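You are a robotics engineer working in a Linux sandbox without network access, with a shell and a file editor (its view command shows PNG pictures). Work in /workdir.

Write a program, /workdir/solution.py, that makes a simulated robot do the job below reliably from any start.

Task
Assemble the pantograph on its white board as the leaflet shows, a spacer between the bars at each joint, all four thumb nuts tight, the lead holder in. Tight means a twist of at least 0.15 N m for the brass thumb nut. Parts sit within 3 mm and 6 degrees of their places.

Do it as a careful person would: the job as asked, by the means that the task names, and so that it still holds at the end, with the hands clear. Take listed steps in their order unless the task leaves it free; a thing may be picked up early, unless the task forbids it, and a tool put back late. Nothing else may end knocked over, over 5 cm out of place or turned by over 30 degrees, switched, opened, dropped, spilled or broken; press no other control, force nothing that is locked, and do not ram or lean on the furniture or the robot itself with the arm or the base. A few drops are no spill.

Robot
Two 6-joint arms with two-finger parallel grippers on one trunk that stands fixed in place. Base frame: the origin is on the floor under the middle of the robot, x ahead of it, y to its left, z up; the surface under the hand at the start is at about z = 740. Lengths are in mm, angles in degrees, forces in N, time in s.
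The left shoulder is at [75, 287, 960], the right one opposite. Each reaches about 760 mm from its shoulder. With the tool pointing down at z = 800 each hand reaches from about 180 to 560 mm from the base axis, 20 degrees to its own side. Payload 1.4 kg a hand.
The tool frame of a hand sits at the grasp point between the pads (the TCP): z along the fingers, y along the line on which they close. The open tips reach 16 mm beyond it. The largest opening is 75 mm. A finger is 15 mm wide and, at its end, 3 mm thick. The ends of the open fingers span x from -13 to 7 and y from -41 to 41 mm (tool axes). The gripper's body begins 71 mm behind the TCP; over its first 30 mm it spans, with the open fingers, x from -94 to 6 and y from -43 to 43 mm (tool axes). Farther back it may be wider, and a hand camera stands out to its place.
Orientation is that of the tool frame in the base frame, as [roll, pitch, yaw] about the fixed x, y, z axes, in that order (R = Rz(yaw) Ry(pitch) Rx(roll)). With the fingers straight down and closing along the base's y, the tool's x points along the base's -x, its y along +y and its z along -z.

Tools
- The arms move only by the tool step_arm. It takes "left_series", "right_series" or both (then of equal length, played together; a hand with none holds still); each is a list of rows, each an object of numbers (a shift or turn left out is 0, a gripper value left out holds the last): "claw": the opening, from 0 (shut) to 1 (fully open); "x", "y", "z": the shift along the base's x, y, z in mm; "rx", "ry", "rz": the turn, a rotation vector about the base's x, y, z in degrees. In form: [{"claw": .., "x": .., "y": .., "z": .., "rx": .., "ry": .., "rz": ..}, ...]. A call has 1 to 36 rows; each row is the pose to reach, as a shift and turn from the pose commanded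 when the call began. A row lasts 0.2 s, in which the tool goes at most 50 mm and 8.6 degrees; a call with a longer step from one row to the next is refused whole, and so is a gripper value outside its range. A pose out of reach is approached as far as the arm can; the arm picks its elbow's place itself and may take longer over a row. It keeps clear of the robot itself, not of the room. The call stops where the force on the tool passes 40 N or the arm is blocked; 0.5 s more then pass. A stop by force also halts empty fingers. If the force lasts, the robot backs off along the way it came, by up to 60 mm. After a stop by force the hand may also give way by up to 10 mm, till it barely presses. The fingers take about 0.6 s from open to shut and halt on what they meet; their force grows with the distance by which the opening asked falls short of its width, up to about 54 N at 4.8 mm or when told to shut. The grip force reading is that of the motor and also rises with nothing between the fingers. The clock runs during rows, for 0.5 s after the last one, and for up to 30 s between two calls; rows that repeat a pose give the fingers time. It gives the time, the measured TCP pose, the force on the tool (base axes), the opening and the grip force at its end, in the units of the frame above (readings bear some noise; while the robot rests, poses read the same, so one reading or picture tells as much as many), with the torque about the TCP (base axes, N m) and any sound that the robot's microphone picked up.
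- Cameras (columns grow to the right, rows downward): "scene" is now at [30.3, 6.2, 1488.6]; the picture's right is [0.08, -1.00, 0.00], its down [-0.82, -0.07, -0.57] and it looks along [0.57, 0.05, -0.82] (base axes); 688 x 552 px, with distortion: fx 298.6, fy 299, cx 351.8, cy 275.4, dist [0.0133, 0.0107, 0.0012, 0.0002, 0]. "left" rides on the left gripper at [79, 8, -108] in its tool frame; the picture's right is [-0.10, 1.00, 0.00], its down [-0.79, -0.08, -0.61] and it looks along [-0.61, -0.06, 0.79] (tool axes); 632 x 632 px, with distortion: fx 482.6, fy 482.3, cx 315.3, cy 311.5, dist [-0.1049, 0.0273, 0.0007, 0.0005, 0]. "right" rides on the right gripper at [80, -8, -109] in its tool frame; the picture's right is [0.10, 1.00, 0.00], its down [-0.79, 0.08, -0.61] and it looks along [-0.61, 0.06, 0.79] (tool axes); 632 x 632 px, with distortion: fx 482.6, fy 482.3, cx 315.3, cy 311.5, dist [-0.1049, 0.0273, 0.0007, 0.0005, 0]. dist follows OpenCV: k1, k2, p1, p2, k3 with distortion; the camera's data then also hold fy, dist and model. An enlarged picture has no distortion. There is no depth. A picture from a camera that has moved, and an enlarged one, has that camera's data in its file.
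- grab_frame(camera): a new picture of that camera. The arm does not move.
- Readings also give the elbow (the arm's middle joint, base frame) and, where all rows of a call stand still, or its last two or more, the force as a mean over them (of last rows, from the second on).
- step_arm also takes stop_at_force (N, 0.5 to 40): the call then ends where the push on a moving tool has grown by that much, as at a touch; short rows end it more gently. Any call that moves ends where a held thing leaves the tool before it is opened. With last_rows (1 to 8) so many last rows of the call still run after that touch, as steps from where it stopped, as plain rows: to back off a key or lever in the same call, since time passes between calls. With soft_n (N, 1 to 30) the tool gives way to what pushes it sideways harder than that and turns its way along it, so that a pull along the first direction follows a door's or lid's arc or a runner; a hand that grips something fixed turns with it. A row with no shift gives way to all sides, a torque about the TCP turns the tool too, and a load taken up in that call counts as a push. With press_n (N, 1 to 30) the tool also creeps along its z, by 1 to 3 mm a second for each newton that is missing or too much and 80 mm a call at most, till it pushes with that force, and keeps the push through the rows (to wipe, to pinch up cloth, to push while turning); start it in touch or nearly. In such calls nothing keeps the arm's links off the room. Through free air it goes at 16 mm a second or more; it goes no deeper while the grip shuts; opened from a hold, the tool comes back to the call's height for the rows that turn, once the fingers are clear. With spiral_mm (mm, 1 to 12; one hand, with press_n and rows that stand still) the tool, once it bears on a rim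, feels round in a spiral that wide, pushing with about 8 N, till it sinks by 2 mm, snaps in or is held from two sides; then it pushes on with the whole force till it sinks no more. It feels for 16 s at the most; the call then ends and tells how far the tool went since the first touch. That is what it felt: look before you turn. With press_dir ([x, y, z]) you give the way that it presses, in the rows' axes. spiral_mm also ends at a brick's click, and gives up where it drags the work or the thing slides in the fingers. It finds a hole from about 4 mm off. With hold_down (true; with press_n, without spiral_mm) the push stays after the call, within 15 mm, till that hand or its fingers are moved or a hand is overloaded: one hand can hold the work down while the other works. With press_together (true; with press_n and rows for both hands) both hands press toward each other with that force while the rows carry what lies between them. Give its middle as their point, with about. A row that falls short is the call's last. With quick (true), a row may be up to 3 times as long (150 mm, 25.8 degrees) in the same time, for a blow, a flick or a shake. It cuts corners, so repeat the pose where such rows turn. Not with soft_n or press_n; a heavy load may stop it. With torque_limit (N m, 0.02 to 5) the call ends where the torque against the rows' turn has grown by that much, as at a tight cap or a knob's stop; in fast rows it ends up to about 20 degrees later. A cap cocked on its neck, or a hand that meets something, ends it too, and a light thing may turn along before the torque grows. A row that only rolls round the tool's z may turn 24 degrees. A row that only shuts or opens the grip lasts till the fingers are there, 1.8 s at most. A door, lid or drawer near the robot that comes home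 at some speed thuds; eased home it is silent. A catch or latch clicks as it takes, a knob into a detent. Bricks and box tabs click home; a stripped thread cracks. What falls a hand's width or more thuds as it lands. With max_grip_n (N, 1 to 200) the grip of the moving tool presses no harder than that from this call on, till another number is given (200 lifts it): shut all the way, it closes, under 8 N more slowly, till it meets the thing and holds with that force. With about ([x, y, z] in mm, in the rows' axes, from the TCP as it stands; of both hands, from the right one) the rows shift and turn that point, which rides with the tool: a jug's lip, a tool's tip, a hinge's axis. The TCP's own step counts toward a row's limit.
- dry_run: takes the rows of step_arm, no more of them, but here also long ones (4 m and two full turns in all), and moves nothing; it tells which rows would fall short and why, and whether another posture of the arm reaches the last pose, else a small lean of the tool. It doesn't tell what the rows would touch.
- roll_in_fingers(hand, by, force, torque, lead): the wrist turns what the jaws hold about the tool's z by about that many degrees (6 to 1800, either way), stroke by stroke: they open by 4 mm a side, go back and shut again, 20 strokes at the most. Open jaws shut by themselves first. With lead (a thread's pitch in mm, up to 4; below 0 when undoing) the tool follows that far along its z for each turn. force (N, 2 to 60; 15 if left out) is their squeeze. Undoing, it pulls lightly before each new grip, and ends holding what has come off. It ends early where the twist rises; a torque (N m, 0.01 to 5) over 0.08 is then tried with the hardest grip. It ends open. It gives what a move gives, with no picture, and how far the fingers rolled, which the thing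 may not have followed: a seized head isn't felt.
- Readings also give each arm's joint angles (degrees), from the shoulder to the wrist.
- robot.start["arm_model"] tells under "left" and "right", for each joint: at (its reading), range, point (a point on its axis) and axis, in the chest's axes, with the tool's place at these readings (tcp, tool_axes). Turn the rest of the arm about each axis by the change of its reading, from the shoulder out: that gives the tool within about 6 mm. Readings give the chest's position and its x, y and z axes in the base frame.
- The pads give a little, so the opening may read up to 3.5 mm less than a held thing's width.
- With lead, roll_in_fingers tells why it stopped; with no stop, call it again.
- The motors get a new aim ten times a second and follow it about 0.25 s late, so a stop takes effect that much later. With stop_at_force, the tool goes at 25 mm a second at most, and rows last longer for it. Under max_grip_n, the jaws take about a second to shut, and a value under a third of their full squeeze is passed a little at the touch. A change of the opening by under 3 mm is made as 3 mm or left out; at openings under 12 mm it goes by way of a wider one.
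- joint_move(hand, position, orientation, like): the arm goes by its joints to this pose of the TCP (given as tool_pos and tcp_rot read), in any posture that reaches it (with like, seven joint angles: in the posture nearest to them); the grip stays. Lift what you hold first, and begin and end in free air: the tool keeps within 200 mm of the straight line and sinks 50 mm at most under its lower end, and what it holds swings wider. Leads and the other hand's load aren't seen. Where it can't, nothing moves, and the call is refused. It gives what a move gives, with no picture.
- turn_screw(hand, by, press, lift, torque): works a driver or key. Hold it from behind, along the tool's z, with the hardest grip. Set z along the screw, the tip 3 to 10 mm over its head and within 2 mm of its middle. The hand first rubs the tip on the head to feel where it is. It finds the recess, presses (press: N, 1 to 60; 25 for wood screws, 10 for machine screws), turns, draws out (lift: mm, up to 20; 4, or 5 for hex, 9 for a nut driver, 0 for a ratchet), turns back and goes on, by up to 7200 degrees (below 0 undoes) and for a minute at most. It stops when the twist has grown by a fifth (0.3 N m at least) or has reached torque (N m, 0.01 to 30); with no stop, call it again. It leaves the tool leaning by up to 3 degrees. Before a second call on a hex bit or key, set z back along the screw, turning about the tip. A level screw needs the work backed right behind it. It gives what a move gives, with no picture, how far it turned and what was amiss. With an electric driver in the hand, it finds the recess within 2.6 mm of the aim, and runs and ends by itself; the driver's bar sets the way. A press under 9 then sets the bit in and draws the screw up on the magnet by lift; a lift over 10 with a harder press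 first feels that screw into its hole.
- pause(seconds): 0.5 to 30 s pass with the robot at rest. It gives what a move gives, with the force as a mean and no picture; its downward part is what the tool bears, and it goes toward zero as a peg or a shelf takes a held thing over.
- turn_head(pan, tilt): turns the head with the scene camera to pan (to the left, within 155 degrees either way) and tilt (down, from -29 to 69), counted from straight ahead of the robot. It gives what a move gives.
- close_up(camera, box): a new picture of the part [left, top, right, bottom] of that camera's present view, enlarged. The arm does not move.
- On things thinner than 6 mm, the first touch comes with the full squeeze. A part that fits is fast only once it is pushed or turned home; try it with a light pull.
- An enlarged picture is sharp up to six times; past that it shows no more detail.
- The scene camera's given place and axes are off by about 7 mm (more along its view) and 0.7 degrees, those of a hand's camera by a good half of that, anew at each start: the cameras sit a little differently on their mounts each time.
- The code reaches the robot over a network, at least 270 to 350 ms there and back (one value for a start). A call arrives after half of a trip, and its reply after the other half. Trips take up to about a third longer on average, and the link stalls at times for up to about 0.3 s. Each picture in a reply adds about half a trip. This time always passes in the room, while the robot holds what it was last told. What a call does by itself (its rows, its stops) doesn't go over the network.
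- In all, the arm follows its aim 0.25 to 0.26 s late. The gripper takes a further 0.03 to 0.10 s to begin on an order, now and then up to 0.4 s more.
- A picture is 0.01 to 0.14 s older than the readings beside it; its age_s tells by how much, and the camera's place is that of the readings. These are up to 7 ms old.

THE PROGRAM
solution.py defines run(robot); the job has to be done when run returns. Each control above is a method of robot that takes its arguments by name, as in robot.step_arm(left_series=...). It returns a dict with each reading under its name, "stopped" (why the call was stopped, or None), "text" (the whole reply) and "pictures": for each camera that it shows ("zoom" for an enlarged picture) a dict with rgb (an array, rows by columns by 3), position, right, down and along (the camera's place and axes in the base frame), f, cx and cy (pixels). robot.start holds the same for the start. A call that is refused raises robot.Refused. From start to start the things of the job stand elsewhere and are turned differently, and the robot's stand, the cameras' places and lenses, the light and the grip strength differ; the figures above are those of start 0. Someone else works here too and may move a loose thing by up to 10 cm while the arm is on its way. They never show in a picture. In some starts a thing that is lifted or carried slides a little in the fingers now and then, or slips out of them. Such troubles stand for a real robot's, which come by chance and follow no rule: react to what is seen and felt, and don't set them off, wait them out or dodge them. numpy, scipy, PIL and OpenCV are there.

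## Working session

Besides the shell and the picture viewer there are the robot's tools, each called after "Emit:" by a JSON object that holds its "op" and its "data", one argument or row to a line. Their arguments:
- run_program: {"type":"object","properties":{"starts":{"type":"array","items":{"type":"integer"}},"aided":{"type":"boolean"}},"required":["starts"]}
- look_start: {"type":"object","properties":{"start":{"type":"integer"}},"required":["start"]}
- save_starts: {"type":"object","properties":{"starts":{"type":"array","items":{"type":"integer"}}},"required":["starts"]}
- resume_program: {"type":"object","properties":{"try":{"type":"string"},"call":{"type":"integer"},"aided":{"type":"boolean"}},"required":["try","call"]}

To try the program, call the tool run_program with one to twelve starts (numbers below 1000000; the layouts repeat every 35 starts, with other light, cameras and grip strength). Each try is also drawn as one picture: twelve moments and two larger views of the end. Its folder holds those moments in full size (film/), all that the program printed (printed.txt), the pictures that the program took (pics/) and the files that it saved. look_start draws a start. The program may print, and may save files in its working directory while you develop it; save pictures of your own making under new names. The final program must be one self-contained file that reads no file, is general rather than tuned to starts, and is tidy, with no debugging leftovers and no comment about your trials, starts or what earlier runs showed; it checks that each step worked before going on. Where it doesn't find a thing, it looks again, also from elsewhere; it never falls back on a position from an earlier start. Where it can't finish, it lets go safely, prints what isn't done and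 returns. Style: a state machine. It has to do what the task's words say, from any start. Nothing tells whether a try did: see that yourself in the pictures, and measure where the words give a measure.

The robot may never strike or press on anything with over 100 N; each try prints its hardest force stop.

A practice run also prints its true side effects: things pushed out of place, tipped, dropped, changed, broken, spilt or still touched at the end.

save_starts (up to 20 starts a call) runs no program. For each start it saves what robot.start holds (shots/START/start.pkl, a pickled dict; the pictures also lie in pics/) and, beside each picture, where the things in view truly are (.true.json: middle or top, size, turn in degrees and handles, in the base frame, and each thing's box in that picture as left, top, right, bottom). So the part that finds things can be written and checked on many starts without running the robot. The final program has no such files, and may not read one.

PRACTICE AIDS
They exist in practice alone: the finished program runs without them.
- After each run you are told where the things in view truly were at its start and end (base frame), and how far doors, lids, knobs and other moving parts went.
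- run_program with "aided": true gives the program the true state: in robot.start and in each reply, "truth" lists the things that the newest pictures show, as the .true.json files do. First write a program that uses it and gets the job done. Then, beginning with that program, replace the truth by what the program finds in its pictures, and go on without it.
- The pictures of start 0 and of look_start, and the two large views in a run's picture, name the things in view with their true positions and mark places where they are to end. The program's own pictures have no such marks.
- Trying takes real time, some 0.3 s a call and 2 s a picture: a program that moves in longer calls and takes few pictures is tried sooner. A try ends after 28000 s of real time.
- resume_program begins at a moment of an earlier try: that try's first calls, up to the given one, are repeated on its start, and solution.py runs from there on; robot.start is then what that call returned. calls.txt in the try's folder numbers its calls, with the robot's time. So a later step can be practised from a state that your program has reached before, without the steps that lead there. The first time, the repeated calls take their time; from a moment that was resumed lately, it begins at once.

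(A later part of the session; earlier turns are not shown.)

View /tmp/m.png

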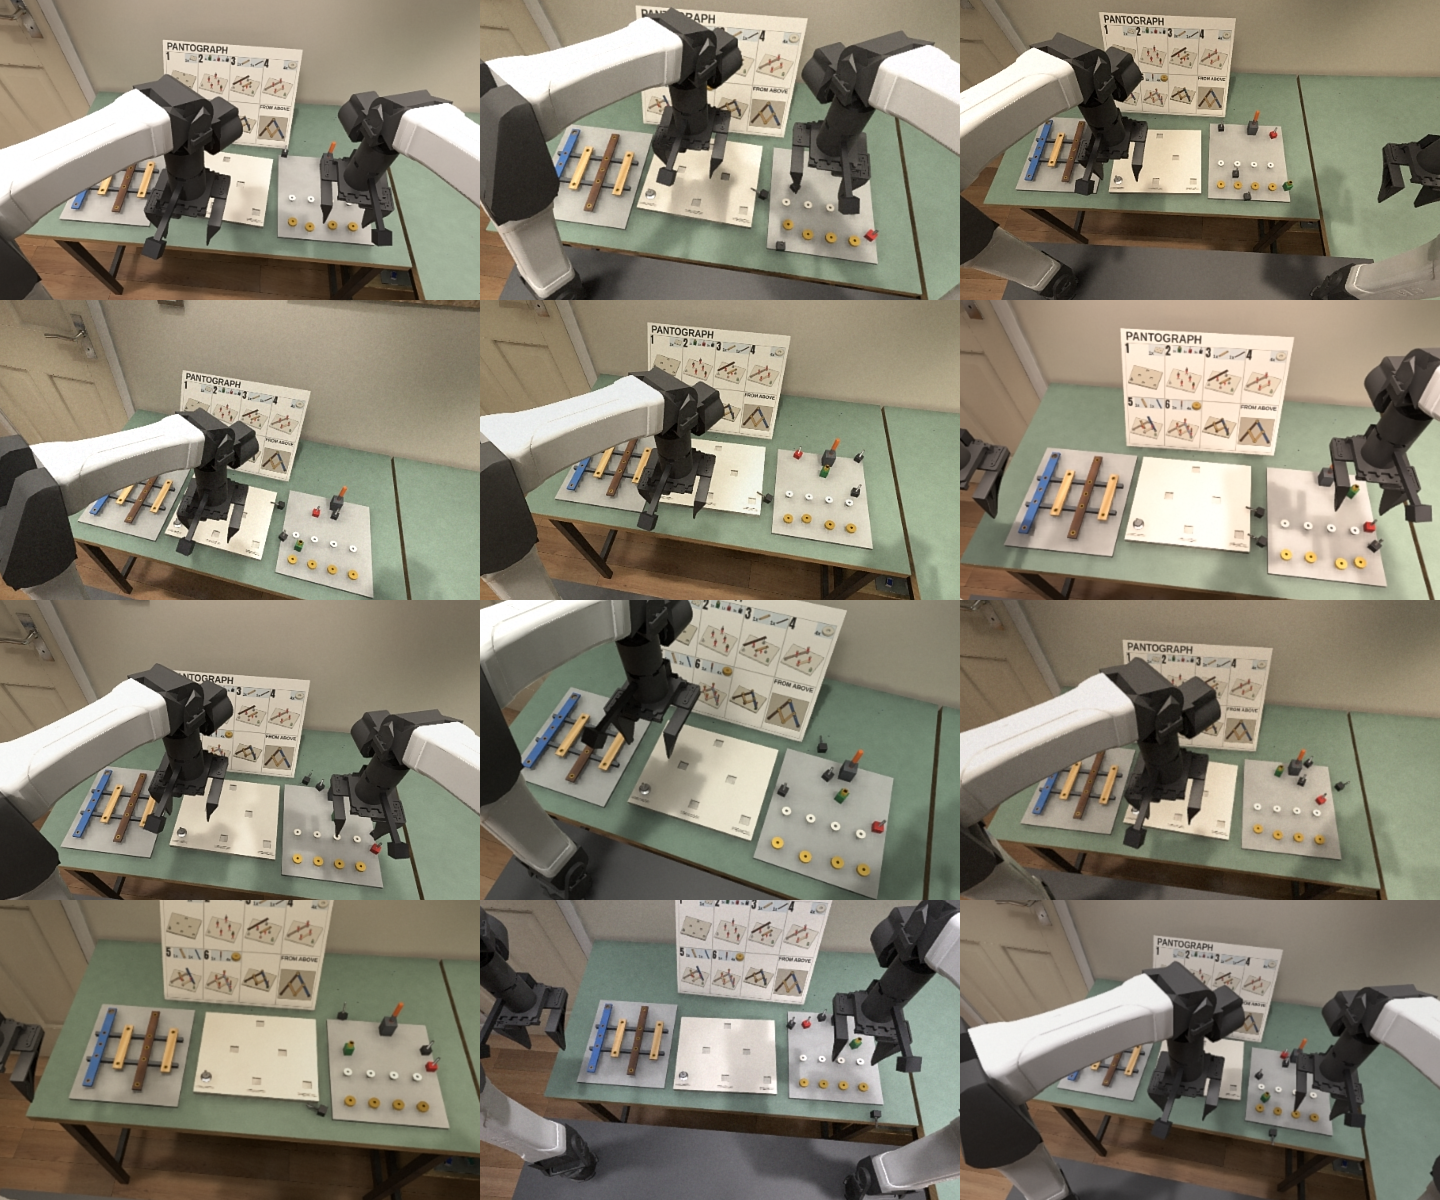

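```bash
cd /workdir; cat > solution.py <<'E'
import numpy as np
from PIL import Image
def run(robot):
    r=robot.turn_head(pan=0,tilt=42)
    print(r['text'])
    print(r.keys(), r['pictures'].keys())
    r=robot.grab_frame(camera='scene')
    p=r['pictures']['scene']
    def proj(P):
        d=np.array(P,float)-p['position']
        z=d@p['along']
        return p['cx']+p['f']*(d@p['right'])/z, p['cy']+p['f']*(d@p['down'])/z
    def zoom(P,h):
        u,v=proj(P)
        r=robot.close_up(camera='scene',box=[int(u-h),int(v-h),int(u+h),int(v+h)])
        print(r['text'], {k:(v if k!='rgb' else v.shape) for k,v in r['pictures']['zoom'].items()})
    zoom([760,0,880],90)
    for y in (100,-100):
        for z in (960,830):
            zoom([760,y,z],45)
    zoom([568,-5,750],65)
    zoom([553,300,750],65)
    zoom([553,-310,750],70)
E
```

```text
(no output)
```

Emit:
{"op": "run_program", "data": {
  "starts": [9],
  "aided": true
}}

```text
start 9: the program ran to its end; ended at 6 s after 10 calls; force stops 0; side effects: none; picture: runs/003_start9/film.png
truly, at the start (base frame, mm): pantograph board middle [568.0, -5.0, 763.0], turned -90.0 degrees; long brown bar middle [553.0, 275.0, 764.0], turned 0.0 degrees; short pale bar middle [553.0, 335.0, 764.0], turned 0.0 degrees; long blue bar middle [553.0, 393.0, 764.0], turned 0.0 degrees; short pale bar middle [553.0, 217.0, 764.0], turned 0.0 degrees; black pivot middle [720.0, -226.0, 767.0], turned 129.0 degrees; white spacer middle [528.0, -225.0, 759.0], turned -90.0 degrees; black pivot middle [612.0, -426.0, 772.0], turned -173.0 degrees; white spacer middle [528.0, -280.0, 759.0], turned -90.0 degrees; black pivot middle [426.0, -148.0, 750.0], turned 160.0 degrees; white spacer middle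 [528.0, -335.0, 759.0], turned -90.0 degrees; red tracer pivot middle [562.0, -430.0, 772.0], turned -179.0 degrees; white spacer middle [528.0, -390.0, 759.0], turned -90.0 degrees; green pencil socket middle [595.0, -231.0, 769.0], turned -85.0 degrees; orange lead holder middle [670.0, -335.0, 803.0], turned -90.0 degrees; brass thumb nut middle [448.0, -225.0, 755.0], turned -90.0 degrees
truly, at the end (base frame, mm): pantograph board middle [568.0, -5.0, 763.0], turned -90.0 degrees; long brown bar middle [553.0, 275.0, 764.0], turned 0.0 degrees; short pale bar middle [553.0, 335.0, 764.0], turned 0.0 degrees; long blue bar middle [553.0, 393.0, 764.0], turned 0.0 degrees; short pale bar middle [553.0, 217.0, 764.0], turned 0.0 degrees; black pivot middle [720.0, -226.0, 767.0], turned 129.0 degrees; white spacer middle [528.0, -225.0, 759.0], turned -90.0 degrees; black pivot middle [612.0, -426.0, 772.0], turned -173.0 degrees; white spacer middle [528.0, -280.0, 759.0], turned -90.0 degrees; black pivot middle [426.0, -148.0, 750.0], turned 160.0 degrees; white spacer middle [528.0, -335.0, 759.0], turned -90.0 degrees; red tracer pivot middle [562.0, -430.0, 772.0], turned -179.0 degrees; white spacer middle [528.0, -390.0, 759.0], turned -90.0 degrees; green pencil socket middle [595.0, -231.0, 769.0], turned -85.0 degrees; orange lead holder middle [670.0, -335.0, 803.0], turned -90.0 degrees; brass thumb nut middle [448.0, -225.0, 755.0], turned -90.0 degrees
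43.7,   -0. , 1508. ]), 'right': array([-9.e-04, -1.e+00,  0.e+00]), 'down': array([-6.686e-01,  6.000e-04, -7.436e-01]), 'along': array([ 7.436e-01, -7.000e-04, -6.686e-01]), 'f': 1071.4, 'cx': 346.4, 'cy': 290.5, 'age_s': 0.125, 'rgb': (548, 688, 3)}
6.10 times; it has an f, cx and cy of its own {'position': array([  43.7,   -0. , 1508. ]), 'right': array([-9.e-04, -1.e+00,  0.e+00]), 'down': array([-6.686e-01,  6.000e-04, -7.436e-01]), 'along': array([ 7.436e-01, -7.000e-04, -6.686e-01]), 'f': 2141.9, 'cx': 586.5, 'cy': 446.6, 'age_s': 0.13, 'rgb': (548, 688, 3)}
6.10 times; it has an f, cx and cy of its own {'position': array([  43.7,   -0. , 1508. ]), 'right': array([-9.e-04, -1.e+00,  0.e+00]), 'down': array([-6.686e-01,  6.000e-04, -7.436e-01]), 'along': array([ 7.436e-01, -7.000e-04, -6.686e-01]), 'f': 2141.9, 'cx': 568.0, 'cy': 221.6, 'age_s': 0.102, 'rgb': (548, 688, 3)}
6.10 times; it has an f, cx and cy of its own {'position': array([  43.7,   -0. , 1508. ]), 'right': array([-9.e-04, -1.e+00,  0.e+00]), 'down': array([-6.686e-01,  6.000e-04, -7.436e-01]), 'along': array([ 7.436e-01, -7.000e-04, -6.686e-01]), 'f': 2141.9, 'cx': 111.3, 'cy': 446.6, 'age_s': 0.114, 'rgb': (548, 688, 3)}
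6.10 times; it has an f, cx and cy of its own {'position': array([  43.7,   -0. , 1508. ]), 'right': array([-9.e-04, -1.e+00,  0.e+00]), 'down': array([-6.686e-01,  6.000e-04, -7.436e-01]), 'along': array([ 7.436e-01, -7.000e-04, -6.686e-01]), 'f': 2141.9, 'cx': 129.5, 'cy': 221.6, 'age_s': 0.109, 'rgb': (548, 688, 3)}
4.24 times; it has an f, cx and cy of its own {'position': array([  43.7,   -0. , 1508. ]), 'right': array([-9.e-04, -1.e+00,  0.e+00]), 'down': array([-6.686e-01,  6.000e-04, -7.436e-01]), 'along': array([ 7.436e-01, -7.000e-04, -6.686e-01]), 'f': 1489.2, 'cx': 339.0, 'cy': -74.5, 'age_s': 0.101, 'rgb': (548, 688, 3)}
4.24 times; it has an f, cx and cy of its own {'position': array([  43.7,   -0. , 1508. ]), 'right': array([-9.e-04, -1.e+00,  0.e+00]), 'down': array([-6.686e-01,  6.000e-04, -7.436e-01]), 'along': array([ 7.436e-01, -7.000e-04, -6.686e-01]), 'f': 1489.2, 'cx': 849.3, 'cy': -99.2, 'age_s': 0.127, 'rgb': (548, 688, 3)}
3.93 times; it has an f, cx and cy of its own {'position': array([  43.7,   -0. , 1508. ]), 'right': array([-9.e-04, -1.e+00,  0.e+00]), 'down': array([-6.686e-01,  6.000e-04, -7.436e-01]), 'along': array([ 7.436e-01, -7.000e-04, -6.686e-01]), 'f': 1382.5, 'cx': -134.3, 'cy': -68.5, 'age_s': 0.122, 'rgb': (548, 688, 3)}
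```

Emit:
{"op": "look_start", "data": {
  "start": 9
}}

```text
time_s: 0.0
left_tool_pos: [292.8, 413.2, 967.9]
left_tcp_rot: [179.5, 0.1, -179.8]
left_wrist_force: [-0.4, -0.6, 0.2]
left_ft_torque: [0.02, -0.03, -0.05]
left_finger_gap: 75.0
left_grip_force: 0.2
left_joint angles: [-22.0, 5.7, 0.0, 101.4, 72.7, 90.5, -21.8]
left_elbow: [102.9, 316.9, 1223.0]
right_tool_pos: [220.2, -506.1, 1002.8]
right_tcp_rot: [-179.6, 0.1, 179.8]
right_wrist_force: [0.1, 0.1, -0.4]
right_ft_torque: [0.01, 0.01, 0.03]
right_finger_gap: 75.0
right_grip_force: 0.0
right_joint angles: [-45.2, 3.8, 0.0, 95.5, 80.4, 90.2, -45.0]
right_elbow: [85.9, -326.0, 1223.0]
chest position: [-0.0, -0.0, 960.1]
chest axes: [[1.0, 0.0, 0.0], [0.0, 1.0, 0.0], [0.0, 0.0, 1.0]]
head pan, tilt: [5.4, 60.8]
pictures: runs/004_start9/pics/000_scene.png, runs/004_start9/pics/000_right.png, runs/004_start9/pics/000_left.png
```

```bash
cd /workdir; ls -R runs/003_start9; head -c 2500 runs/003_start9/printed.txt; cat runs/003_start9/calls.txt
```

```text
runs/003_start9:
calls.txt
film
film.png
pics
printed.txt
solution.py

runs/003_start9/film:
00_0s.png
01_0s.png
02_0s.png
03_2s.png
04_2s.png
05_2s.png
06_2s.png
07_2s.png
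08_2s.png
09_6s.png
10_6s.png
11_6s.png

runs/003_start9/pics:
000_left.json
000_left.png
000_right.json
000_right.png
000_scene.json
000_scene.png
002_scene.json
002_scene.png
003_zoom.json
003_zoom.png
004_zoom.json
004_zoom.png
005_zoom.json
005_zoom.png
006_zoom.json
006_zoom.png
007_zoom.json
007_zoom.png
008_zoom.json
008_zoom.png
009_zoom.json
009_zoom.png
010_zoom.json
010_zoom.png
time_s: 1.4
left_tool_pos: [292.8, 413.4, 967.9]
left_tcp_rot: [179.5, 0.1, -179.8]
left_wrist_force: [-0.5, 0.7, -0.2]
left_ft_torque: [-0.04, -0.03, -0.02]
left_finger_gap: 75.0
left_grip_force: 0.1
left_joint angles: [-22.0, 5.7, 0.0, 101.4, 72.7, 90.5, -21.8]
left_elbow: [102.9, 316.9, 1223.0]
right_tool_pos: [220.1, -506.1, 1002.8]
right_tcp_rot: [-179.6, 0.1, 179.8]
right_wrist_force: [-0.6, -0.4, 0.2]
right_ft_torque: [0.01, 0.02, -0.02]
right_finger_gap: 75.0
right_grip_force: 0.0
right_joint angles: [-45.2, 3.8, 0.0, 95.5, 80.4, 90.2, -45.0]
right_elbow: [85.9, -326.0, 1223.0]
chest position: [-0.0, -0.0, 960.1]
chest axes: [[1.0, 0.0, 0.0], [0.0, 1.0, 0.0], [0.0, 0.0, 1.0]]
head pan, tilt: [-0.1, 42.0]
dict_keys(['stopped', 'text', 'time_s', 'left_tool_pos', 'left_tcp_rot', 'left_wrist_force', 'left_ft_torque', 'left_finger_gap', 'left_grip_force', 'left_joint angles', 'left_elbow', 'right_tool_pos', 'right_tcp_rot', 'right_wrist_force', 'right_ft_torque', 'right_finger_gap', 'right_grip_force', 'right_joint angles', 'right_elbow', 'chest position', 'chest axes', 'head pan, tilt', 'truth', 'pictures']) dict_keys([])
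3.05 times; it has an f, cx and cy of its own {'position': array([  43.7,   -0. , 1508. ]), 'right': array([-9.e-04, -1.e+00,  0.e+00]), 'down': array([-6.686e-01,  6.000e-04, -7.436e-01]), 'along': array([ 7.436e-01, -7.000e-04, -6.686e-01]), 'f': 1071.4, 'cx': 346.4, 'cy': 290.5, 'age_s': 0.125, 'rgb': (548, 688, 3)}
6.10 times; it has an f, cx and cy of its own {'position': array([  43.7,   -0. , 1508. ]), 'right': array([-9.e-04, -1.e+00,  0.e+00]), 'down': array([-6.686e-01,  6.000e-04, -7.436e-01]), 'along': array([ 7.436e-01, -7.000e-04, -6.686e-01]), 'f': 2141.9, 'cx': 586.5, 'cy': 446.6, 'age_s': 0.13, 'rgb': (548, 688, 3)}
6.10 times; it has an f, cx and cy of its own {'position': array([  43.7,   -0. , 1508. ]), 'right': array([-9.e-04, -1.e+00,  0.e+00]), 'down': array([-6.686e-01,  6.000e-04, -7.436e-01]), 'along': array([ 7.436e-01, -7.000e-04, -6.686e-01]), 'f': 2141.9, 'cx': 568.0, 'cy': 221.6, 'age_s': 0.102, 'rgb': (548, 688, 3)}
6.10 times; it has an f, cx and cy of its own {'position': array([  43.7,   -0. , 1508. ]), 'right': array([-9.e-04, -1.e+00,  0.e+00]), 'down': array([-6.686e-01,  6.000e-04, -7.436e-01]), 'along': array([ 7.436e-01, -7.000e-04, -6.686e-01]), 'f': 2141.9, 'cx': 111.3, 'cy': 446.6, 'age_s': 0.114, 'rgb': (548, 688, 3)}
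6.10 times; it has an f, cx and cy of its own {'position': array([  43.7,1 1.4 s turn_head
2 1.7 s grab_frame
3 2.2 s close_up
4 2.7 s close_up
5 3.1 s close_up
6 3.7 s close_up
7 4.1 s close_up
8 4.6 s close_up
9 5.1 s close_up
10 5.6 s close_up
```

View /workdir/runs/003_start9/film.png

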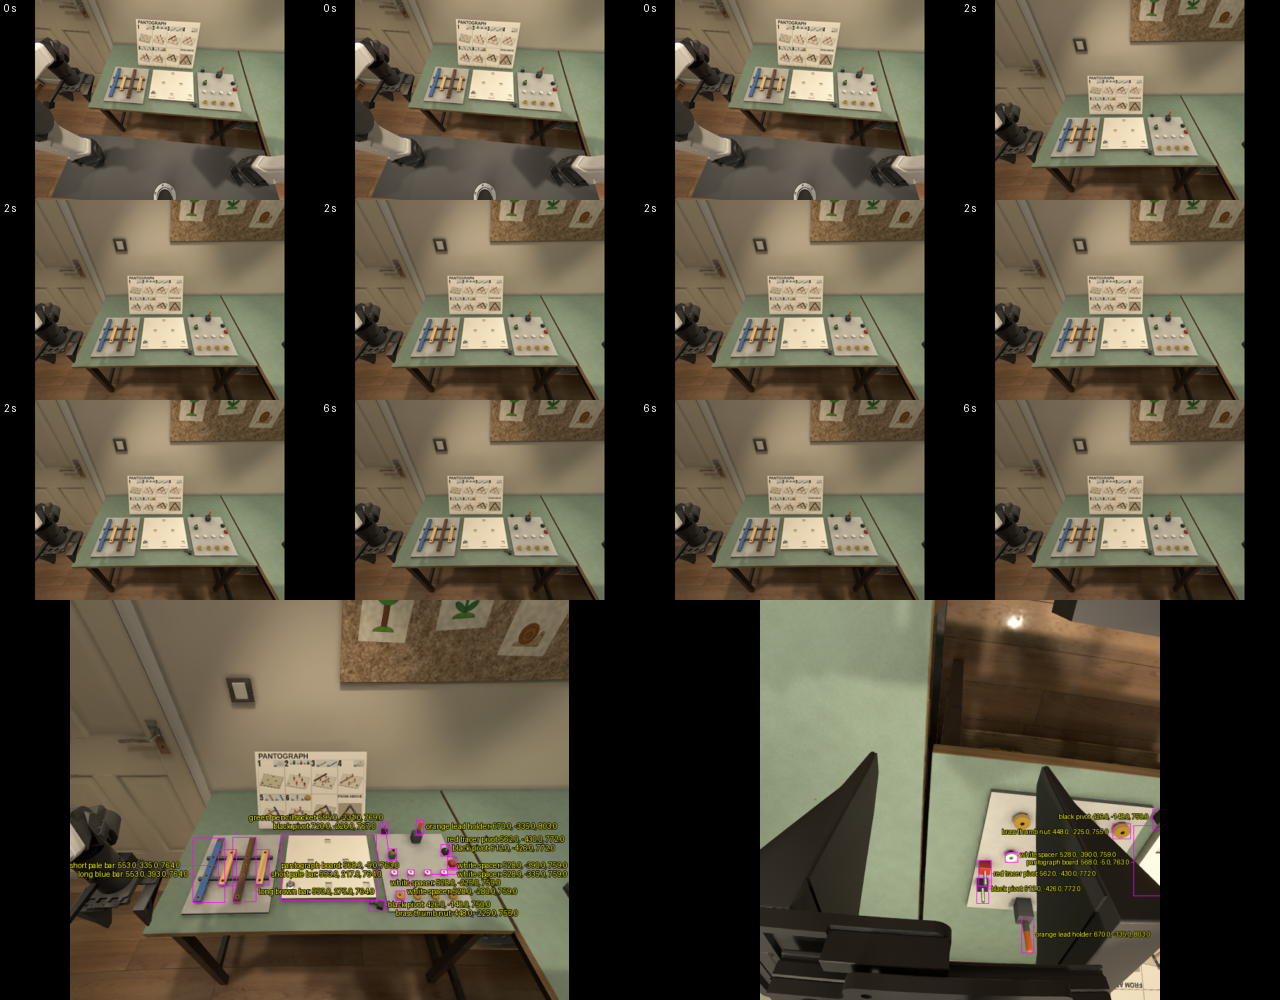

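```bash
cd /workdir; python3 -c "
from PIL import Image
d='runs/003_start9/pics/'
W=Image.new('RGB',(688*2,548*2))
for i,n in enumerate([4,6,5,7]): W.paste(Image.open(d+f'{n:03d}_zoom.png'),(688*(i%2),548*(i//2)))
W.save('/tmp/m.png')
W=Image.new('RGB',(688*2,548*2))
for i,n in enumerate([3,8,9,10]): W.paste(Image.open(d+f'{n:03d}_zoom.png'),(688*(i%2),548*(i//2)))
W.save('/tmp/m2.png')
"
```

```text
(no output)
```

View /tmp/m.png

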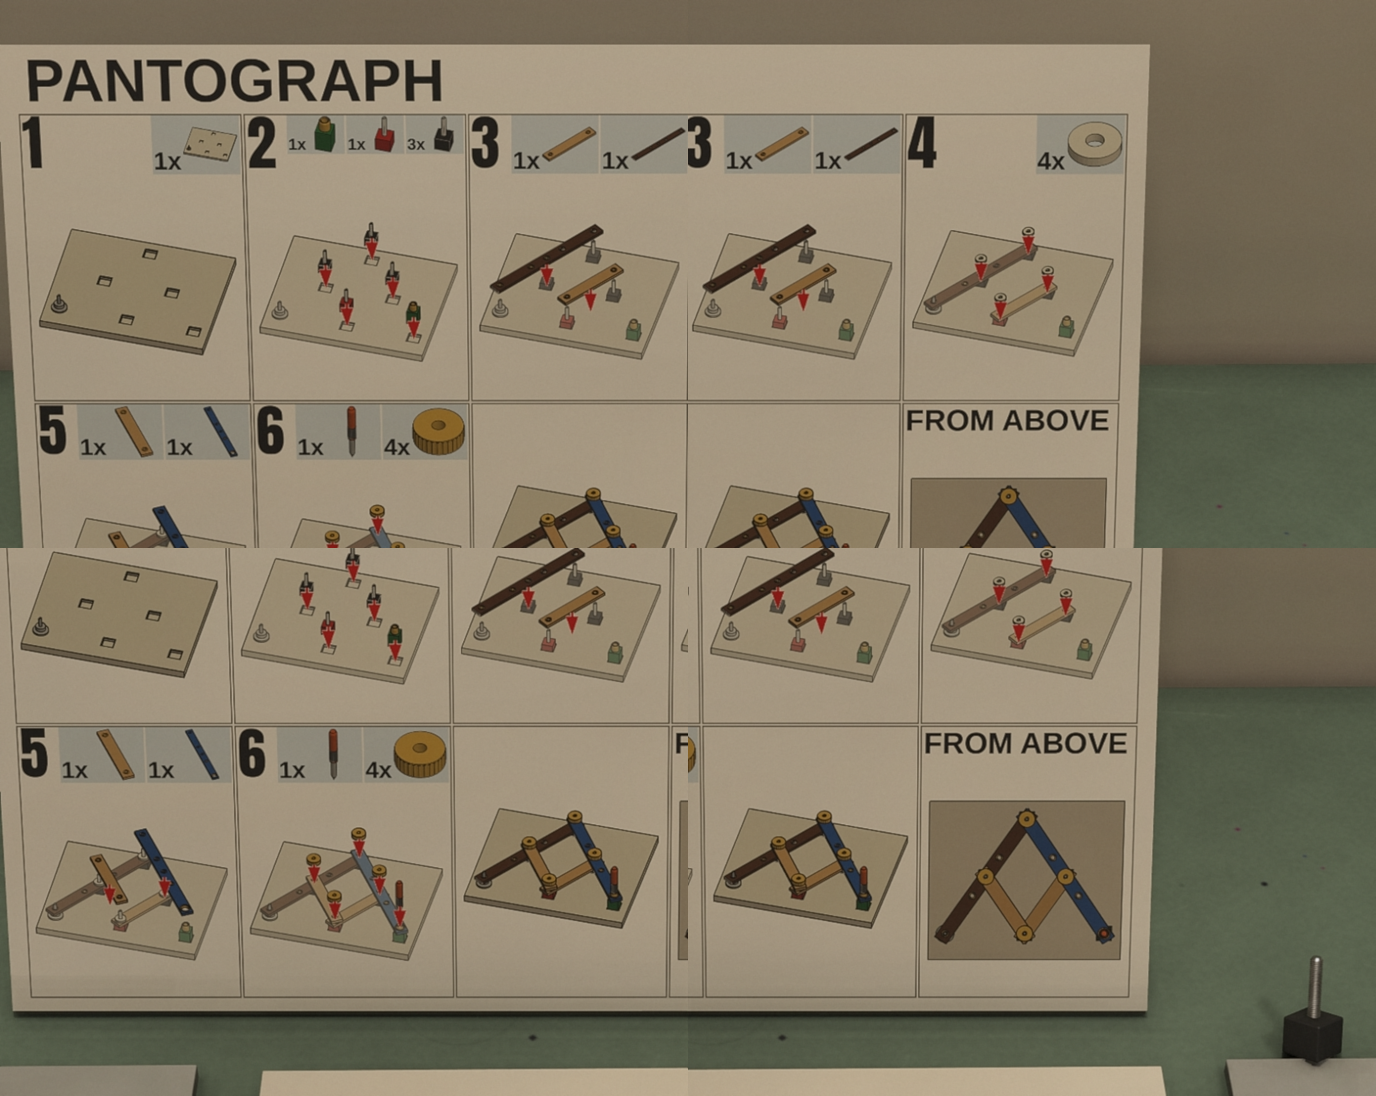

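View /tmp/m2.png

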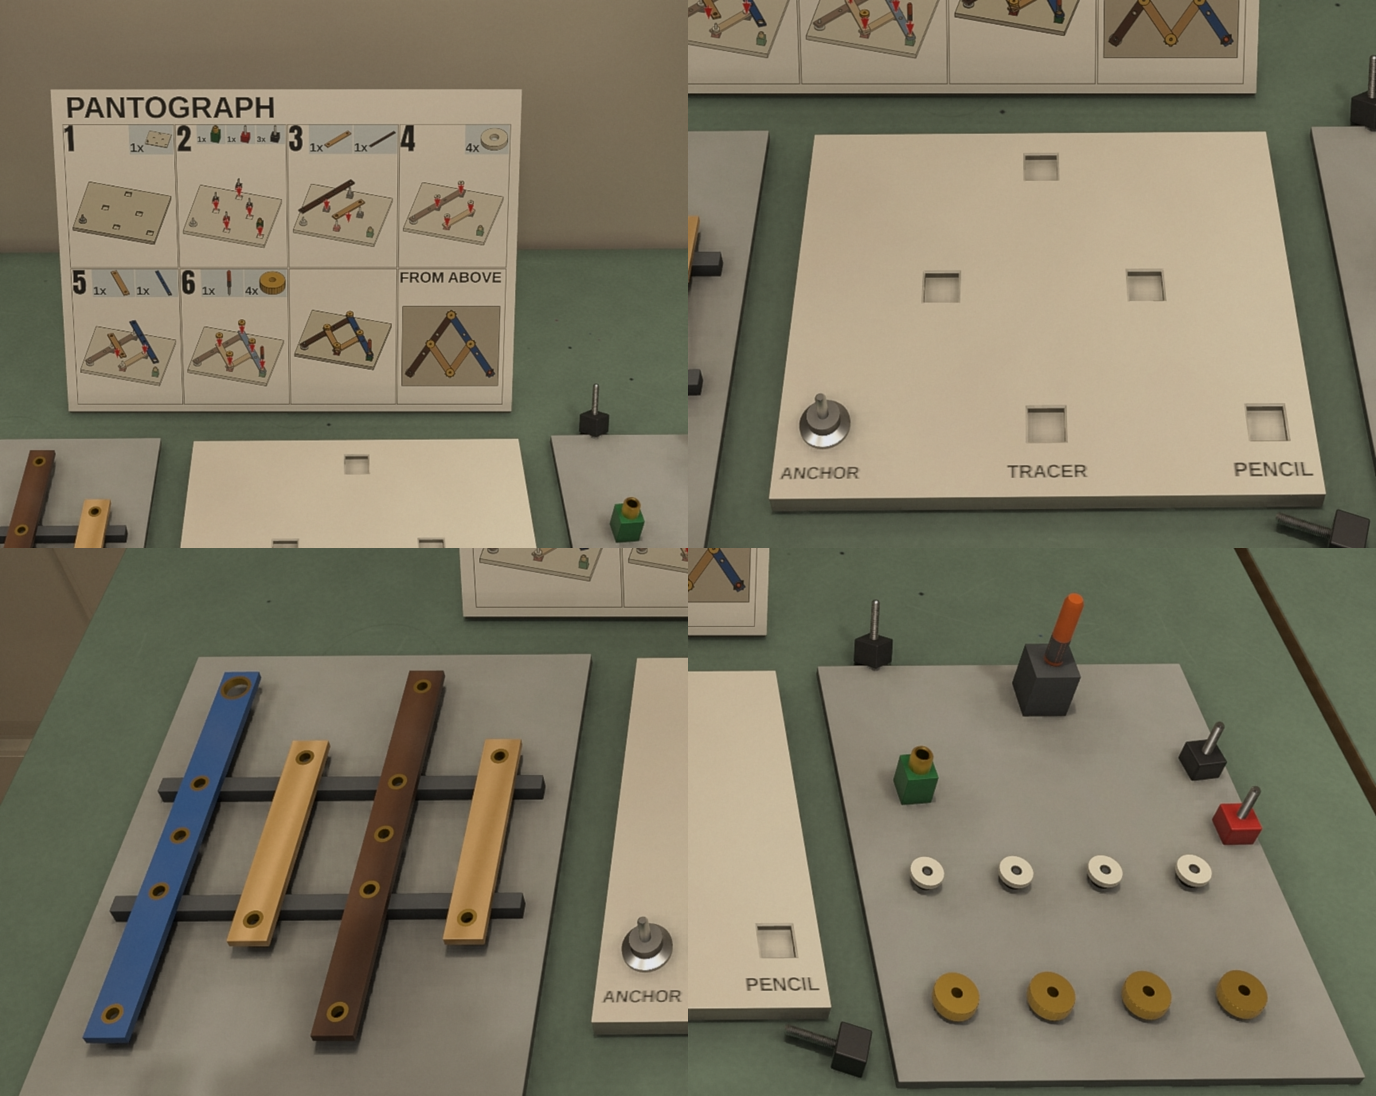

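```bash
cd /workdir; python3 - <<'E'
import json,pickle,collections,numpy as np
S=collections.defaultdict(set)
for s in range(35):
    for c in ['scene','left','right']:
        for t in json.load(open(f'shots/{s}/pics/000_{c}.true.json'))['things']:
            S[t['name']].add(tuple(t['size'])); 
            if set(t)-{'name','centre','size','yaw','tilt','foot_top_z','box'}: print(t)
for k,v in S.items(): print(k,v)
for s in range(0,35,4):
    st=pickle.load(open(f'shots/{s}/start.pkl','rb'))
    print(s,st['chest position'],[ (round(st['pictures'][c]['f']),st['pictures'][c]['rgb'].shape[:2],st['pictures'][c]['cx'],st['pictures'][c]['cy'],list(st['pictures'][c]['dist'][:2].round(3).tolist())) for c in ('scene','left','right')])
    from scipy.spatial.transform import Rotation as Ro
    for h in ('left','right'):
        m=st['arm_model'][h];P=np.array(m['point']);A=np.array(m['axis']);T=np.array(m['tcp']);X=np.array(m['tool_axes'])
        R=Ro.from_euler('xyz',st[h+'_tcp_rot'],degrees=True).as_matrix()
        p=st['pictures'][h]
        print('   ',P[0],np.linalg.norm(P[1,:2]-P[0,:2]).round(1),np.linalg.norm(P[3]-P[1]).round(1),np.linalg.norm(P[4]-P[3]).round(1),np.linalg.norm(np.cross(P[5]-P[4],A[5])).round(1),(R.T@(P[6]-T)).round(1),(R.T@(P[5]-T))[2].round(1),'cam',(R.T@(p['position']-st[h+'_tool_pos'])).round(1),(R.T@p['along']).round(3),(R.T@p['right']).round(3))
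E
```

```text
pantograph board {(296.0, 250.0, 46.0)}
long brown bar {(243.0, 22.0, 6.0)}
short pale bar {(135.0, 22.0, 6.0)}
long blue bar {(243.0, 22.0, 6.0)}
black pivot {(20.0, 20.0, 47.0)}
white spacer {(20.0, 20.0, 4.0)}
red tracer pivot {(20.0, 20.0, 47.0)}
green pencil socket {(20.0, 20.0, 41.0)}
orange lead holder {(12.0, 12.0, 100.0)}
brass thumb nut {(25.0, 25.0, 13.0)}
0 [0.1, 0.2, 959.9] [(299, (552, 688), 351.8, 275.4, [0.013, 0.011]), (483, (632, 632), 315.3, 311.5, [-0.105, 0.027]), (483, (632, 632), 315.3, 311.5, [-0.105, 0.027])]
    [ 60.  300.  -40.9] 20.0 264.0 252.3 74.0 [-4.410e+01 -1.000e-01 -1.309e+02] -166.2 cam [  79.3    7.4 -108.9] [-0.609 -0.057  0.791] [-0.096  0.995 -0.002]
    [  60.  -300.   -40.9] 20.1 263.9 252.2 74.0 [ -43.9   -0.  -131. ] -166.4 cam [  79.2   -8.3 -109.1] [-0.609  0.062  0.79 ] [ 0.099  0.995 -0.002]
4 [-0.1, 0.0, 960.0] [(302, (552, 688), 351.8, 275.4, [0.013, 0.011]), (483, (632, 632), 315.3, 311.5, [-0.105, 0.027]), (483, (632, 632), 315.3, 311.5, [-0.105, 0.027])]
    [ 60.  300.  -40.9] 20.0 264.0 252.2 74.0 [ -44.    0. -131.] -166.4 cam [  79.8    7.2 -110. ] [-0.61  -0.061  0.79 ] [-0.098  0.995  0.001]
    [  60.  -300.   -40.9] 19.9 264.0 252.3 74.0 [ -44.1   -0.  -131. ] -166.3 cam [  79.    -7.5 -109.2] [-0.609  0.059  0.791] [0.097 0.995 0.   ]
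8 [-0.1, 0.0, 959.8] [(289, (552, 688), 351.8, 275.4, [0.013, 0.011]), (483, (632, 632), 315.3, 311.5, [-0.105, 0.027]), (483, (632, 632), 315.3, 311.5, [-0.105, 0.027])]
    [ 60.  300.  -40.9] 20.0 264.0 252.3 74.0 [-4.41e+01 -1.00e-01 -1.31e+02] -166.2 cam [  79.4    7.5 -110.2] [-0.61 -0.06  0.79] [-0.099  0.995 -0.001]
    [  60.  -300.   -40.9] 20.0 264.0 252.2 74.0 [-4.400e+01 -1.000e-01 -1.309e+02] -166.2 cam [  79.5   -6.9 -109.2] [-0.61   0.061  0.79 ] [ 0.097  0.995 -0.001]
12 [-0.0, 0.0, 960.2] [(322, (552, 688), 351.8, 275.4, [0.013, 0.011]), (483, (632, 632), 315.3, 311.5, [-0.105, 0.027]), (483, (632, 632), 315.3, 311.5, [-0.105, 0.027])]
    [ 60.  300.  -40.9] 20.0 264.0 252.3 74.1 [-4.41e+01  1.00e-01 -1.31e+02] -166.3 cam [  80.1    8.9 -110.4] [-0.609 -0.06   0.791] [-0.096  0.995  0.002]
    [  60.  -300.   -40.9] 20.0 264.0 252.2 74.0 [-4.40e+01 -1.00e-01 -1.31e+02] -166.3 cam [  79.8   -7.2 -107.1] [-0.609  0.061  0.791] [0.1   0.995 0.   ]
16 [0.1, -0.1, 959.9] [(310, (552, 688), 351.8, 275.4, [0.013, 0.011]), (483, (632, 632), 315.3, 311.5, [-0.105, 0.027]), (483, (632, 632), 315.3, 311.5, [-0.105, 0.027])]
    [ 60.  300.  -40.9] 20.0 264.0 252.2 74.0 [ -44.   -0. -131.] -166.3 cam [  77.8    6.8 -107.5] [-0.61  -0.059  0.79 ] [-0.096  0.995  0.   ]
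    [  60.  -300.   -40.9] 20.0 264.0 252.2 74.0 [-4.39e+01  1.00e-01 -1.31e+02] -166.3 cam [  78.9   -8.5 -109.1] [-0.611  0.06   0.789] [0.099 0.995 0.001]
20 [-0.0, -0.0, 960.0] [(312, (552, 688), 351.8, 275.4, [0.013, 0.011]), (483, (632, 632), 315.3, 311.5, [-0.105, 0.027]), (483, (632, 632), 315.3, 311.5, [-0.105, 0.027])]
    [ 60.  300.  -40.9] 20.0 264.0 252.3 74.1 [ -44.    -0.2 -131.1] -166.3 cam [  79.9    7.  -110.2] [-0.609 -0.059  0.791] [-0.097  0.995 -0.001]
    [  60.  -300.   -40.9] 20.0 264.0 252.2 74.0 [-4.40e+01  1.00e-01 -1.31e+02] -166.3 cam [  79.    -7.9 -109.4] [-0.609  0.06   0.791] [ 0.099  0.995 -0.   ]
24 [-0.1, 0.0, 960.0] [(321, (552, 688), 351.8, 275.4, [0.013, 0.011]), (483, (632, 632), 315.3, 311.5, [-0.105, 0.027]), (483, (632, 632), 315.3, 311.5, [-0.105, 0.027])]
    [ 60.  300.  -40.9] 20.0 264.0 252.3 74.0 [-4.40e+01 -1.00e-01 -1.31e+02] -166.4 cam [  80.     8.7 -110.1] [-0.609 -0.057  0.791] [-0.096  0.995 -0.002]
    [  60.  -300.   -40.9] 20.0 264.0 252.3 73.9 [ -43.9    0.  -131. ] -166.4 cam [  81.6   -7.5 -109.3] [-0.609  0.061  0.79 ] [ 0.099  0.995 -0.001]
28 [0.0, -0.0, 960.1] [(324, (552, 688), 351.8, 275.4, [0.013, 0.011]), (483, (632, 632), 315.3, 311.5, [-0.105, 0.027]), (483, (632, 632), 315.3, 311.5, [-0.105, 0.027])]
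    [ 60.  300.  -40.9] 20.0 264.0 252.2 74.0 [-4.40e+01 -1.00e-01 -1.31e+02] -166.3 cam [  80.2    7.1 -110.2] [-0.609 -0.062  0.791] [-0.098  0.995  0.002]
    [  60.  -300.   -40.9] 20.0 263.9 252.3 74.1 [-4.40e+01 -1.00e-01 -1.31e+02] -166.2 cam [  78.5   -8.6 -109.3] [-0.609  0.059  0.791] [0.098 0.995 0.001]
32 [0.2, -0.1, 959.9] [(291, (552, 688), 351.8, 275.4, [0.013, 0.011]), (483, (632, 632), 315.3, 311.5, [-0.105, 0.027]), (483, (632, 632), 315.3, 311.5, [-0.105, 0.027])]
    [ 60.  300.  -40.9] 20.0 264.0 252.2 74.0 [-4.41e+01  1.00e-01 -1.31e+02] -166.2 cam [  80.2    7.5 -110.1] [-0.609 -0.058  0.791] [-0.097  0.995 -0.001]
    [  60.  -300.   -40.9] 20.0 264.0 252.2 74.0 [-4.400e+01  1.000e-01 -1.311e+02] -166.3 cam [  79.1   -7.8 -109.5] [-0.61   0.06   0.791] [ 0.098  0.995 -0.   ]
```

```bash
cd /workdir; python3 -c "
from PIL import Image
ims=[Image.open(f'shots/{s}/pics/000_scene.png').crop((120,60,600,380)).resize((360,240)) for s in range(12,35)]
W=Image.new('RGB',(360*4,240*6))
for i,m in enumerate(ims): W.paste(m,(360*(i%4),240*(i//4)))
W.save('/tmp/m.png')"
```

```text
(no output)
```

View /tmp/m.png

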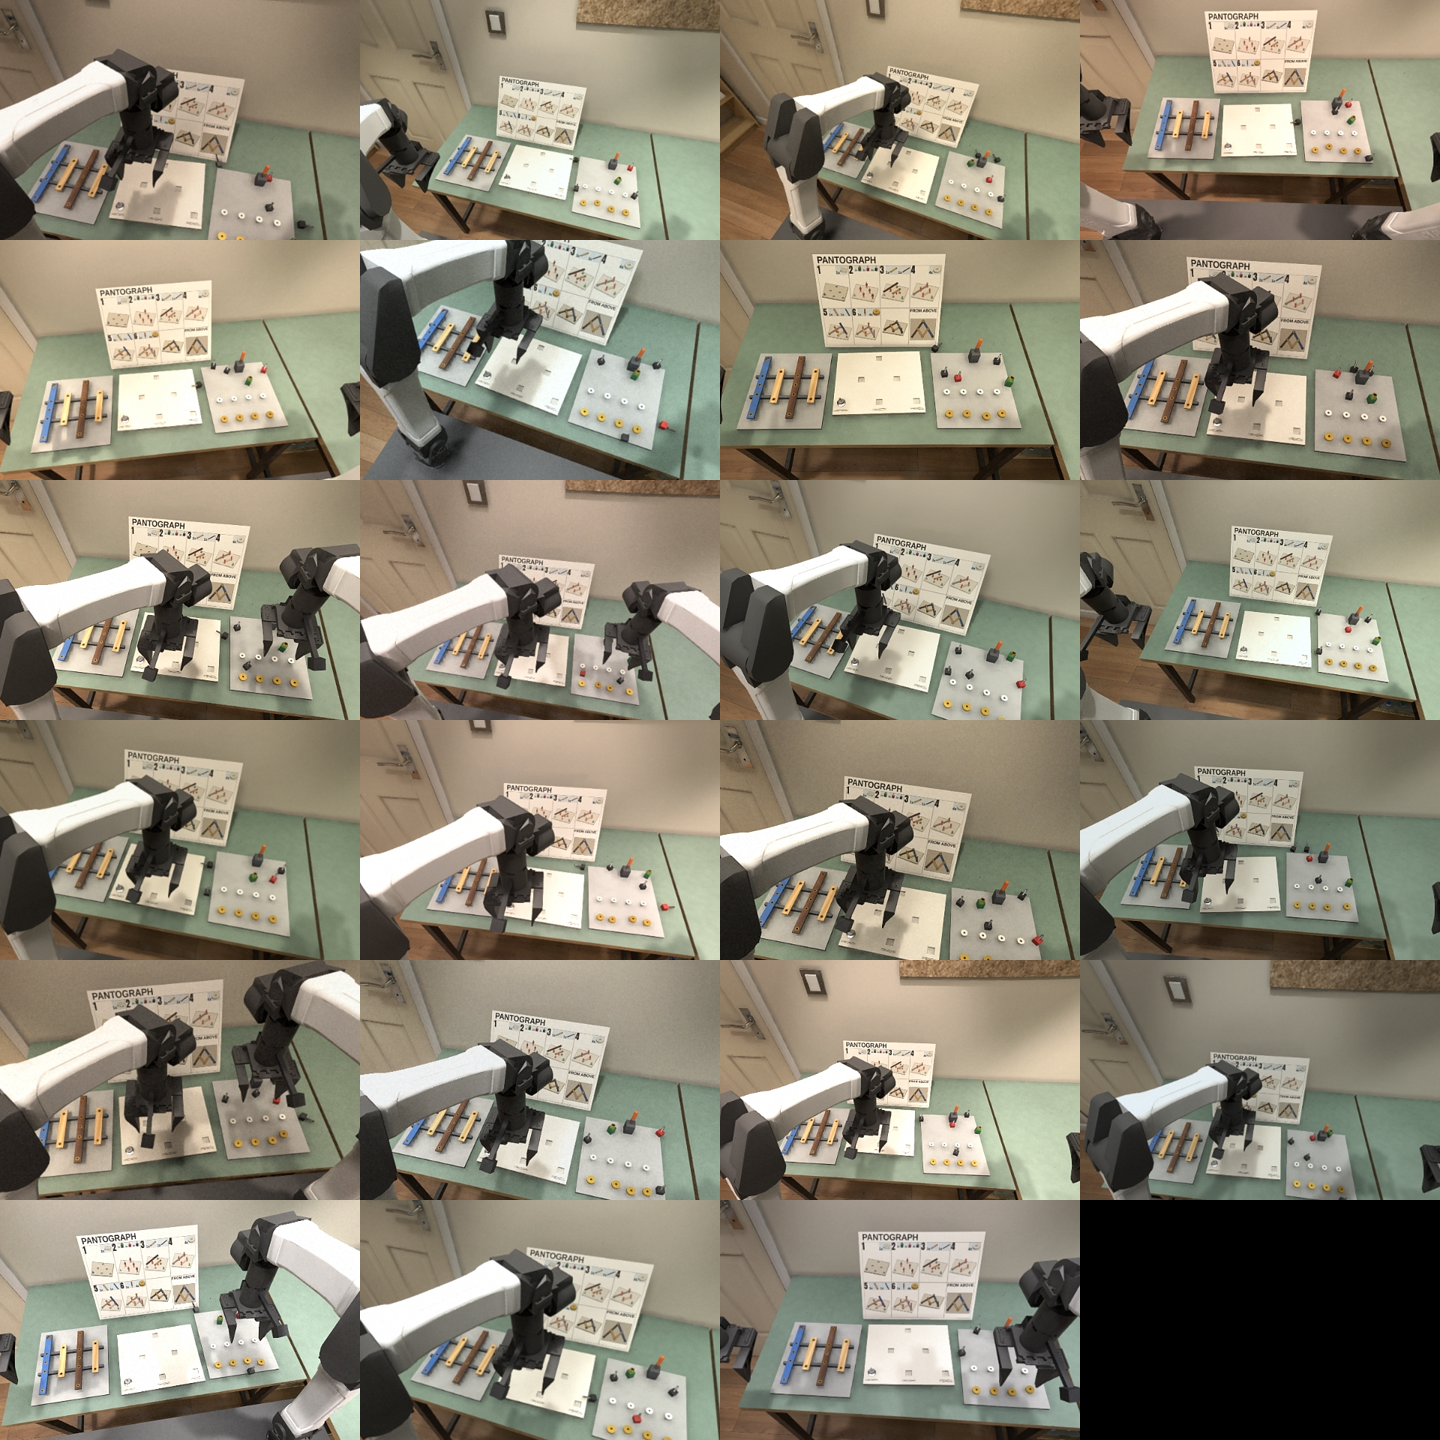

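```bash
mkdir -p /workdir/dev && cd /workdir/dev && cat > kin.py <<'E'
import math
import numpy as np
import cv2
from scipy.spatial.transform import Rotation

EX, EY, EZ = np.eye(3)
SIDE = {"left": 1.0, "right": -1.0}
JOINT_LOW = np.array([-148.0, -88.0, 2.0, -88.0, 2.0, -118.0])
JOINT_HIGH = np.array([173.0, 118.0, 175.0, 88.0, 178.0, 118.0])
UPPER_ARM, FOREARM, FOREARM_BEND, WRIST_LINK = 264.0, 252.24, 13.76, 74.0
WRIST_IN_TOOL = np.array([-44.0, 0.0, -166.3])

def unit(v):
    return np.asarray(v, float) / (np.linalg.norm(v) + 1e-12)

def rot(vector):
    return cv2.Rodrigues(np.radians(np.asarray(vector, float)))[0]

def rotvec(R):
    return np.degrees(Rotation.from_matrix(R).as_rotvec())

def pose(R=None, p=(0, 0, 0)):
    T = np.eye(4)
    if R is not None:
        T[:3, :3] = R
    T[:3, 3] = p
    return T

def inv(T):
    return pose(T[:3, :3].T, -T[:3, :3].T @ T[:3, 3])

def apply(T, points):
    return np.asarray(points, float) @ T[:3, :3].T + T[:3, 3]

def tool_rot(yaw, pitch=0.0):
    return rot(EZ * yaw) @ rot(-EY * pitch) @ np.diag([-1.0, 1.0, -1.0])

def arm_base(hand):
    return np.array([60.0, 300.0 * SIDE[hand], 960.0])

def forward(hand, q, links=False):
    s = SIDE[hand]
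    R = rot(EZ * -s * q[0])
    shoulder = arm_base(hand) + 20 * R[:, 0]
    elbow = shoulder + UPPER_ARM * (R @ rot(EY * q[1]))[:, 2]
    wrist = elbow + FOREARM * (R @ rot(EY * (q[1] + q[2] - FOREARM_BEND)))[:, 2]
    R = R @ rot(EY * (q[1] + q[2] + q[3]))
    centre = wrist + WRIST_LINK * R[:, 2]
    R = R @ rot(EX * -s * (q[4] - 90)) @ rot(EZ * -s * q[5])
    T = pose(R, centre - R @ WRIST_IN_TOOL)
    return (T, [shoulder, elbow, wrist, centre]) if links else T

def inverse(hand, T):
    s = SIDE[hand]
    R = T[:3, :3]
    w = apply(T, WRIST_IN_TOOL) - arm_base(hand)
    az = math.atan2(w[1], w[0])
    c, n = math.cos(az), math.sin(az)
    M = np.array([[c, n, 0], [-n, c, 0], [0, 0, 1]]) @ R
    lean = math.atan2(M[0, 2], M[2, 2]) % (2 * math.pi)
    swing = math.asin(max(-1, min(1, -M[1, 2])))
    roll = math.atan2(M[1, 0], M[1, 1])
    r = math.hypot(w[0], w[1]) - 20 - WRIST_LINK * math.sin(lean)
    z = w[2] - WRIST_LINK * math.cos(lean)
    d = math.hypot(r, z)
    spare = UPPER_ARM + FOREARM - d
    d = min(d, UPPER_ARM + FOREARM - 1e-6)
    bend = math.acos(max(-1,(d * d - UPPER_ARM ** 2 - FOREARM ** 2) / (2 * UPPER_ARM * FOREARM)))
    q1 = math.atan2(r, z) - math.atan2(FOREARM * math.sin(bend), UPPER_ARM + FOREARM * math.cos(bend))
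    q = np.degrees([-s * az, q1, bend, lean - q1 - bend, -s * swing, -s * roll])
    return q + [0, 0, FOREARM_BEND, -FOREARM_BEND, 90, 0], spare
E
python3 - <<'E'
from kin import *
import pickle
for s in (0,9):
    st=pickle.load(open(f'../shots/{s}/start.pkl','rb'))
    for h in SIDE:
        q=np.delete(st['arm_model'][h]['at'],2)
        T=forward(h,q)
        print(T[:3,3].round(1),st[h+'_tool_pos'],Rotation.from_matrix(T[:3,:3]).as_euler('xyz',degrees=True).round(1),st[h+'_tcp_rot'],inverse(h,T)[0].round(2),q)
q=np.array([20,30,70,40,70,50.])
for h in SIDE: print(inverse(h,forward(h,q)))
E
cat > ../solution.py <<'E'
E
cat kin.py > ../solution.py; cat >> ../solution.py <<'E'
import time,pickle
def rd(r,h):
    return pose(Rotation.from_euler('xyz',r[h+'_tcp_rot'],degrees=True).as_matrix(),r[h+'_tool_pos'])
def run(robot):
    S={'r':robot.start}
    cmd={h:rd(robot.start,h) for h in SIDE}
    log=[]
    def go(h,T,claw=None,speed=30,hold=0,n=None,**kw):
        d=T[:3,3]-cmd[h][:3,3]; w=rotvec(T[:3,:3]@cmd[h][:3,:3].T)
        n=n or max(1,int(np.ceil(max(np.linalg.norm(d)/speed,np.linalg.norm(w)/7))))
        rows=[]
        for k in list(range(1,n+1))+[n]*hold:
            row=dict(zip(('x','y','z','rx','ry','rz'),map(float,np.r_[d,w]*k/n)))
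            if claw is not None: row['claw']=claw
            rows.append(row)
        t=time.time()
        r=robot.step_arm(**{h+'_series':rows},**kw)
        cmd[h]=T
        M=rd(r,h)
        q=np.delete(r[h+'_joint angles'],2)
        print(h,'cmd',T[:3,3].round(1),'err',(M[:3,3]-T[:3,3]).round(1),rotvec(M[:3,:3]@T[:3,:3].T).round(2),'dq',(q-inverse(h,T)[0]).round(2),'F',r[h+'_wrist_force'],'gap',r[h+'_finger_gap'],r['stopped'],list(r['pictures']),'t',r['time_s'],round(time.time()-t,1))
        S['r']=r
        return r
    r=go('right',pose(tool_rot(20,0),[420,-100,900]))
    print(r['text'])
    robot.grab_frame(camera='right')
    T=pose(tool_rot(30,10),[440,-40,830])
    go('right',T)
    robot.grab_frame(camera='right')
    for ax in range(3):
        for d in (1,1,1,1,1,1,-1,-1,-1,-1,-1,-1):
            T=T.copy();T[ax,3]+=d
            go('right',T)
    for c in (0.6,0.4,0.27,0.1,0):
        go('right',T,claw=c)
        robot.grab_frame(camera='right')
        robot.close_up(camera='right',box=[216,130,416,330])
    go('right',T,hold=5)
    robot.close_up(camera='scene',box=[250,150,450,310])
E
```

```text
[ 254.2  102.1 1014.4] [254.2, 102.0, 1014.5] [-179.9    0.2  180. ] [-179.9, 0.2, 179.9] [39.75  8.49 87.59 83.74 90.06 39.7 ] [39.75  8.49 87.59 83.74 90.06 39.7 ]
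[ 340.8 -196.6  969.9] [340.8, -196.6, 969.9] [ 179.9   -0.4 -179.8] [179.9, -0.4, -179.8] [17.58 15.38 89.44 75.5  89.79 17.38] [17.58 15.38 89.44 75.5  89.79 17.38]
[293.  413.1 967.9] [292.8, 413.2, 967.9] [ 1.795e+02  1.000e-01 -1.798e+02] [179.5, 0.1, -179.8] [-21.99   5.68 101.36  72.66  90.45 -21.82] [-21.99   5.68 101.36  72.66  90.45 -21.82]
[ 220.1 -506.3 1002.8] [220.2, -506.1, 1002.8] [-1.796e+02  1.000e-01  1.798e+02] [-179.6, 0.1, 179.8] [-45.2    3.76  95.51  80.37  90.2  -45.04] [-45.2    3.76  95.51  80.37  90.2  -45.04]
(array([20., 30., 70., 40., 70., 50.]), 60.90199524180372)
(array([20., 30., 70., 40., 70., 50.]), 60.90199524180372)
```

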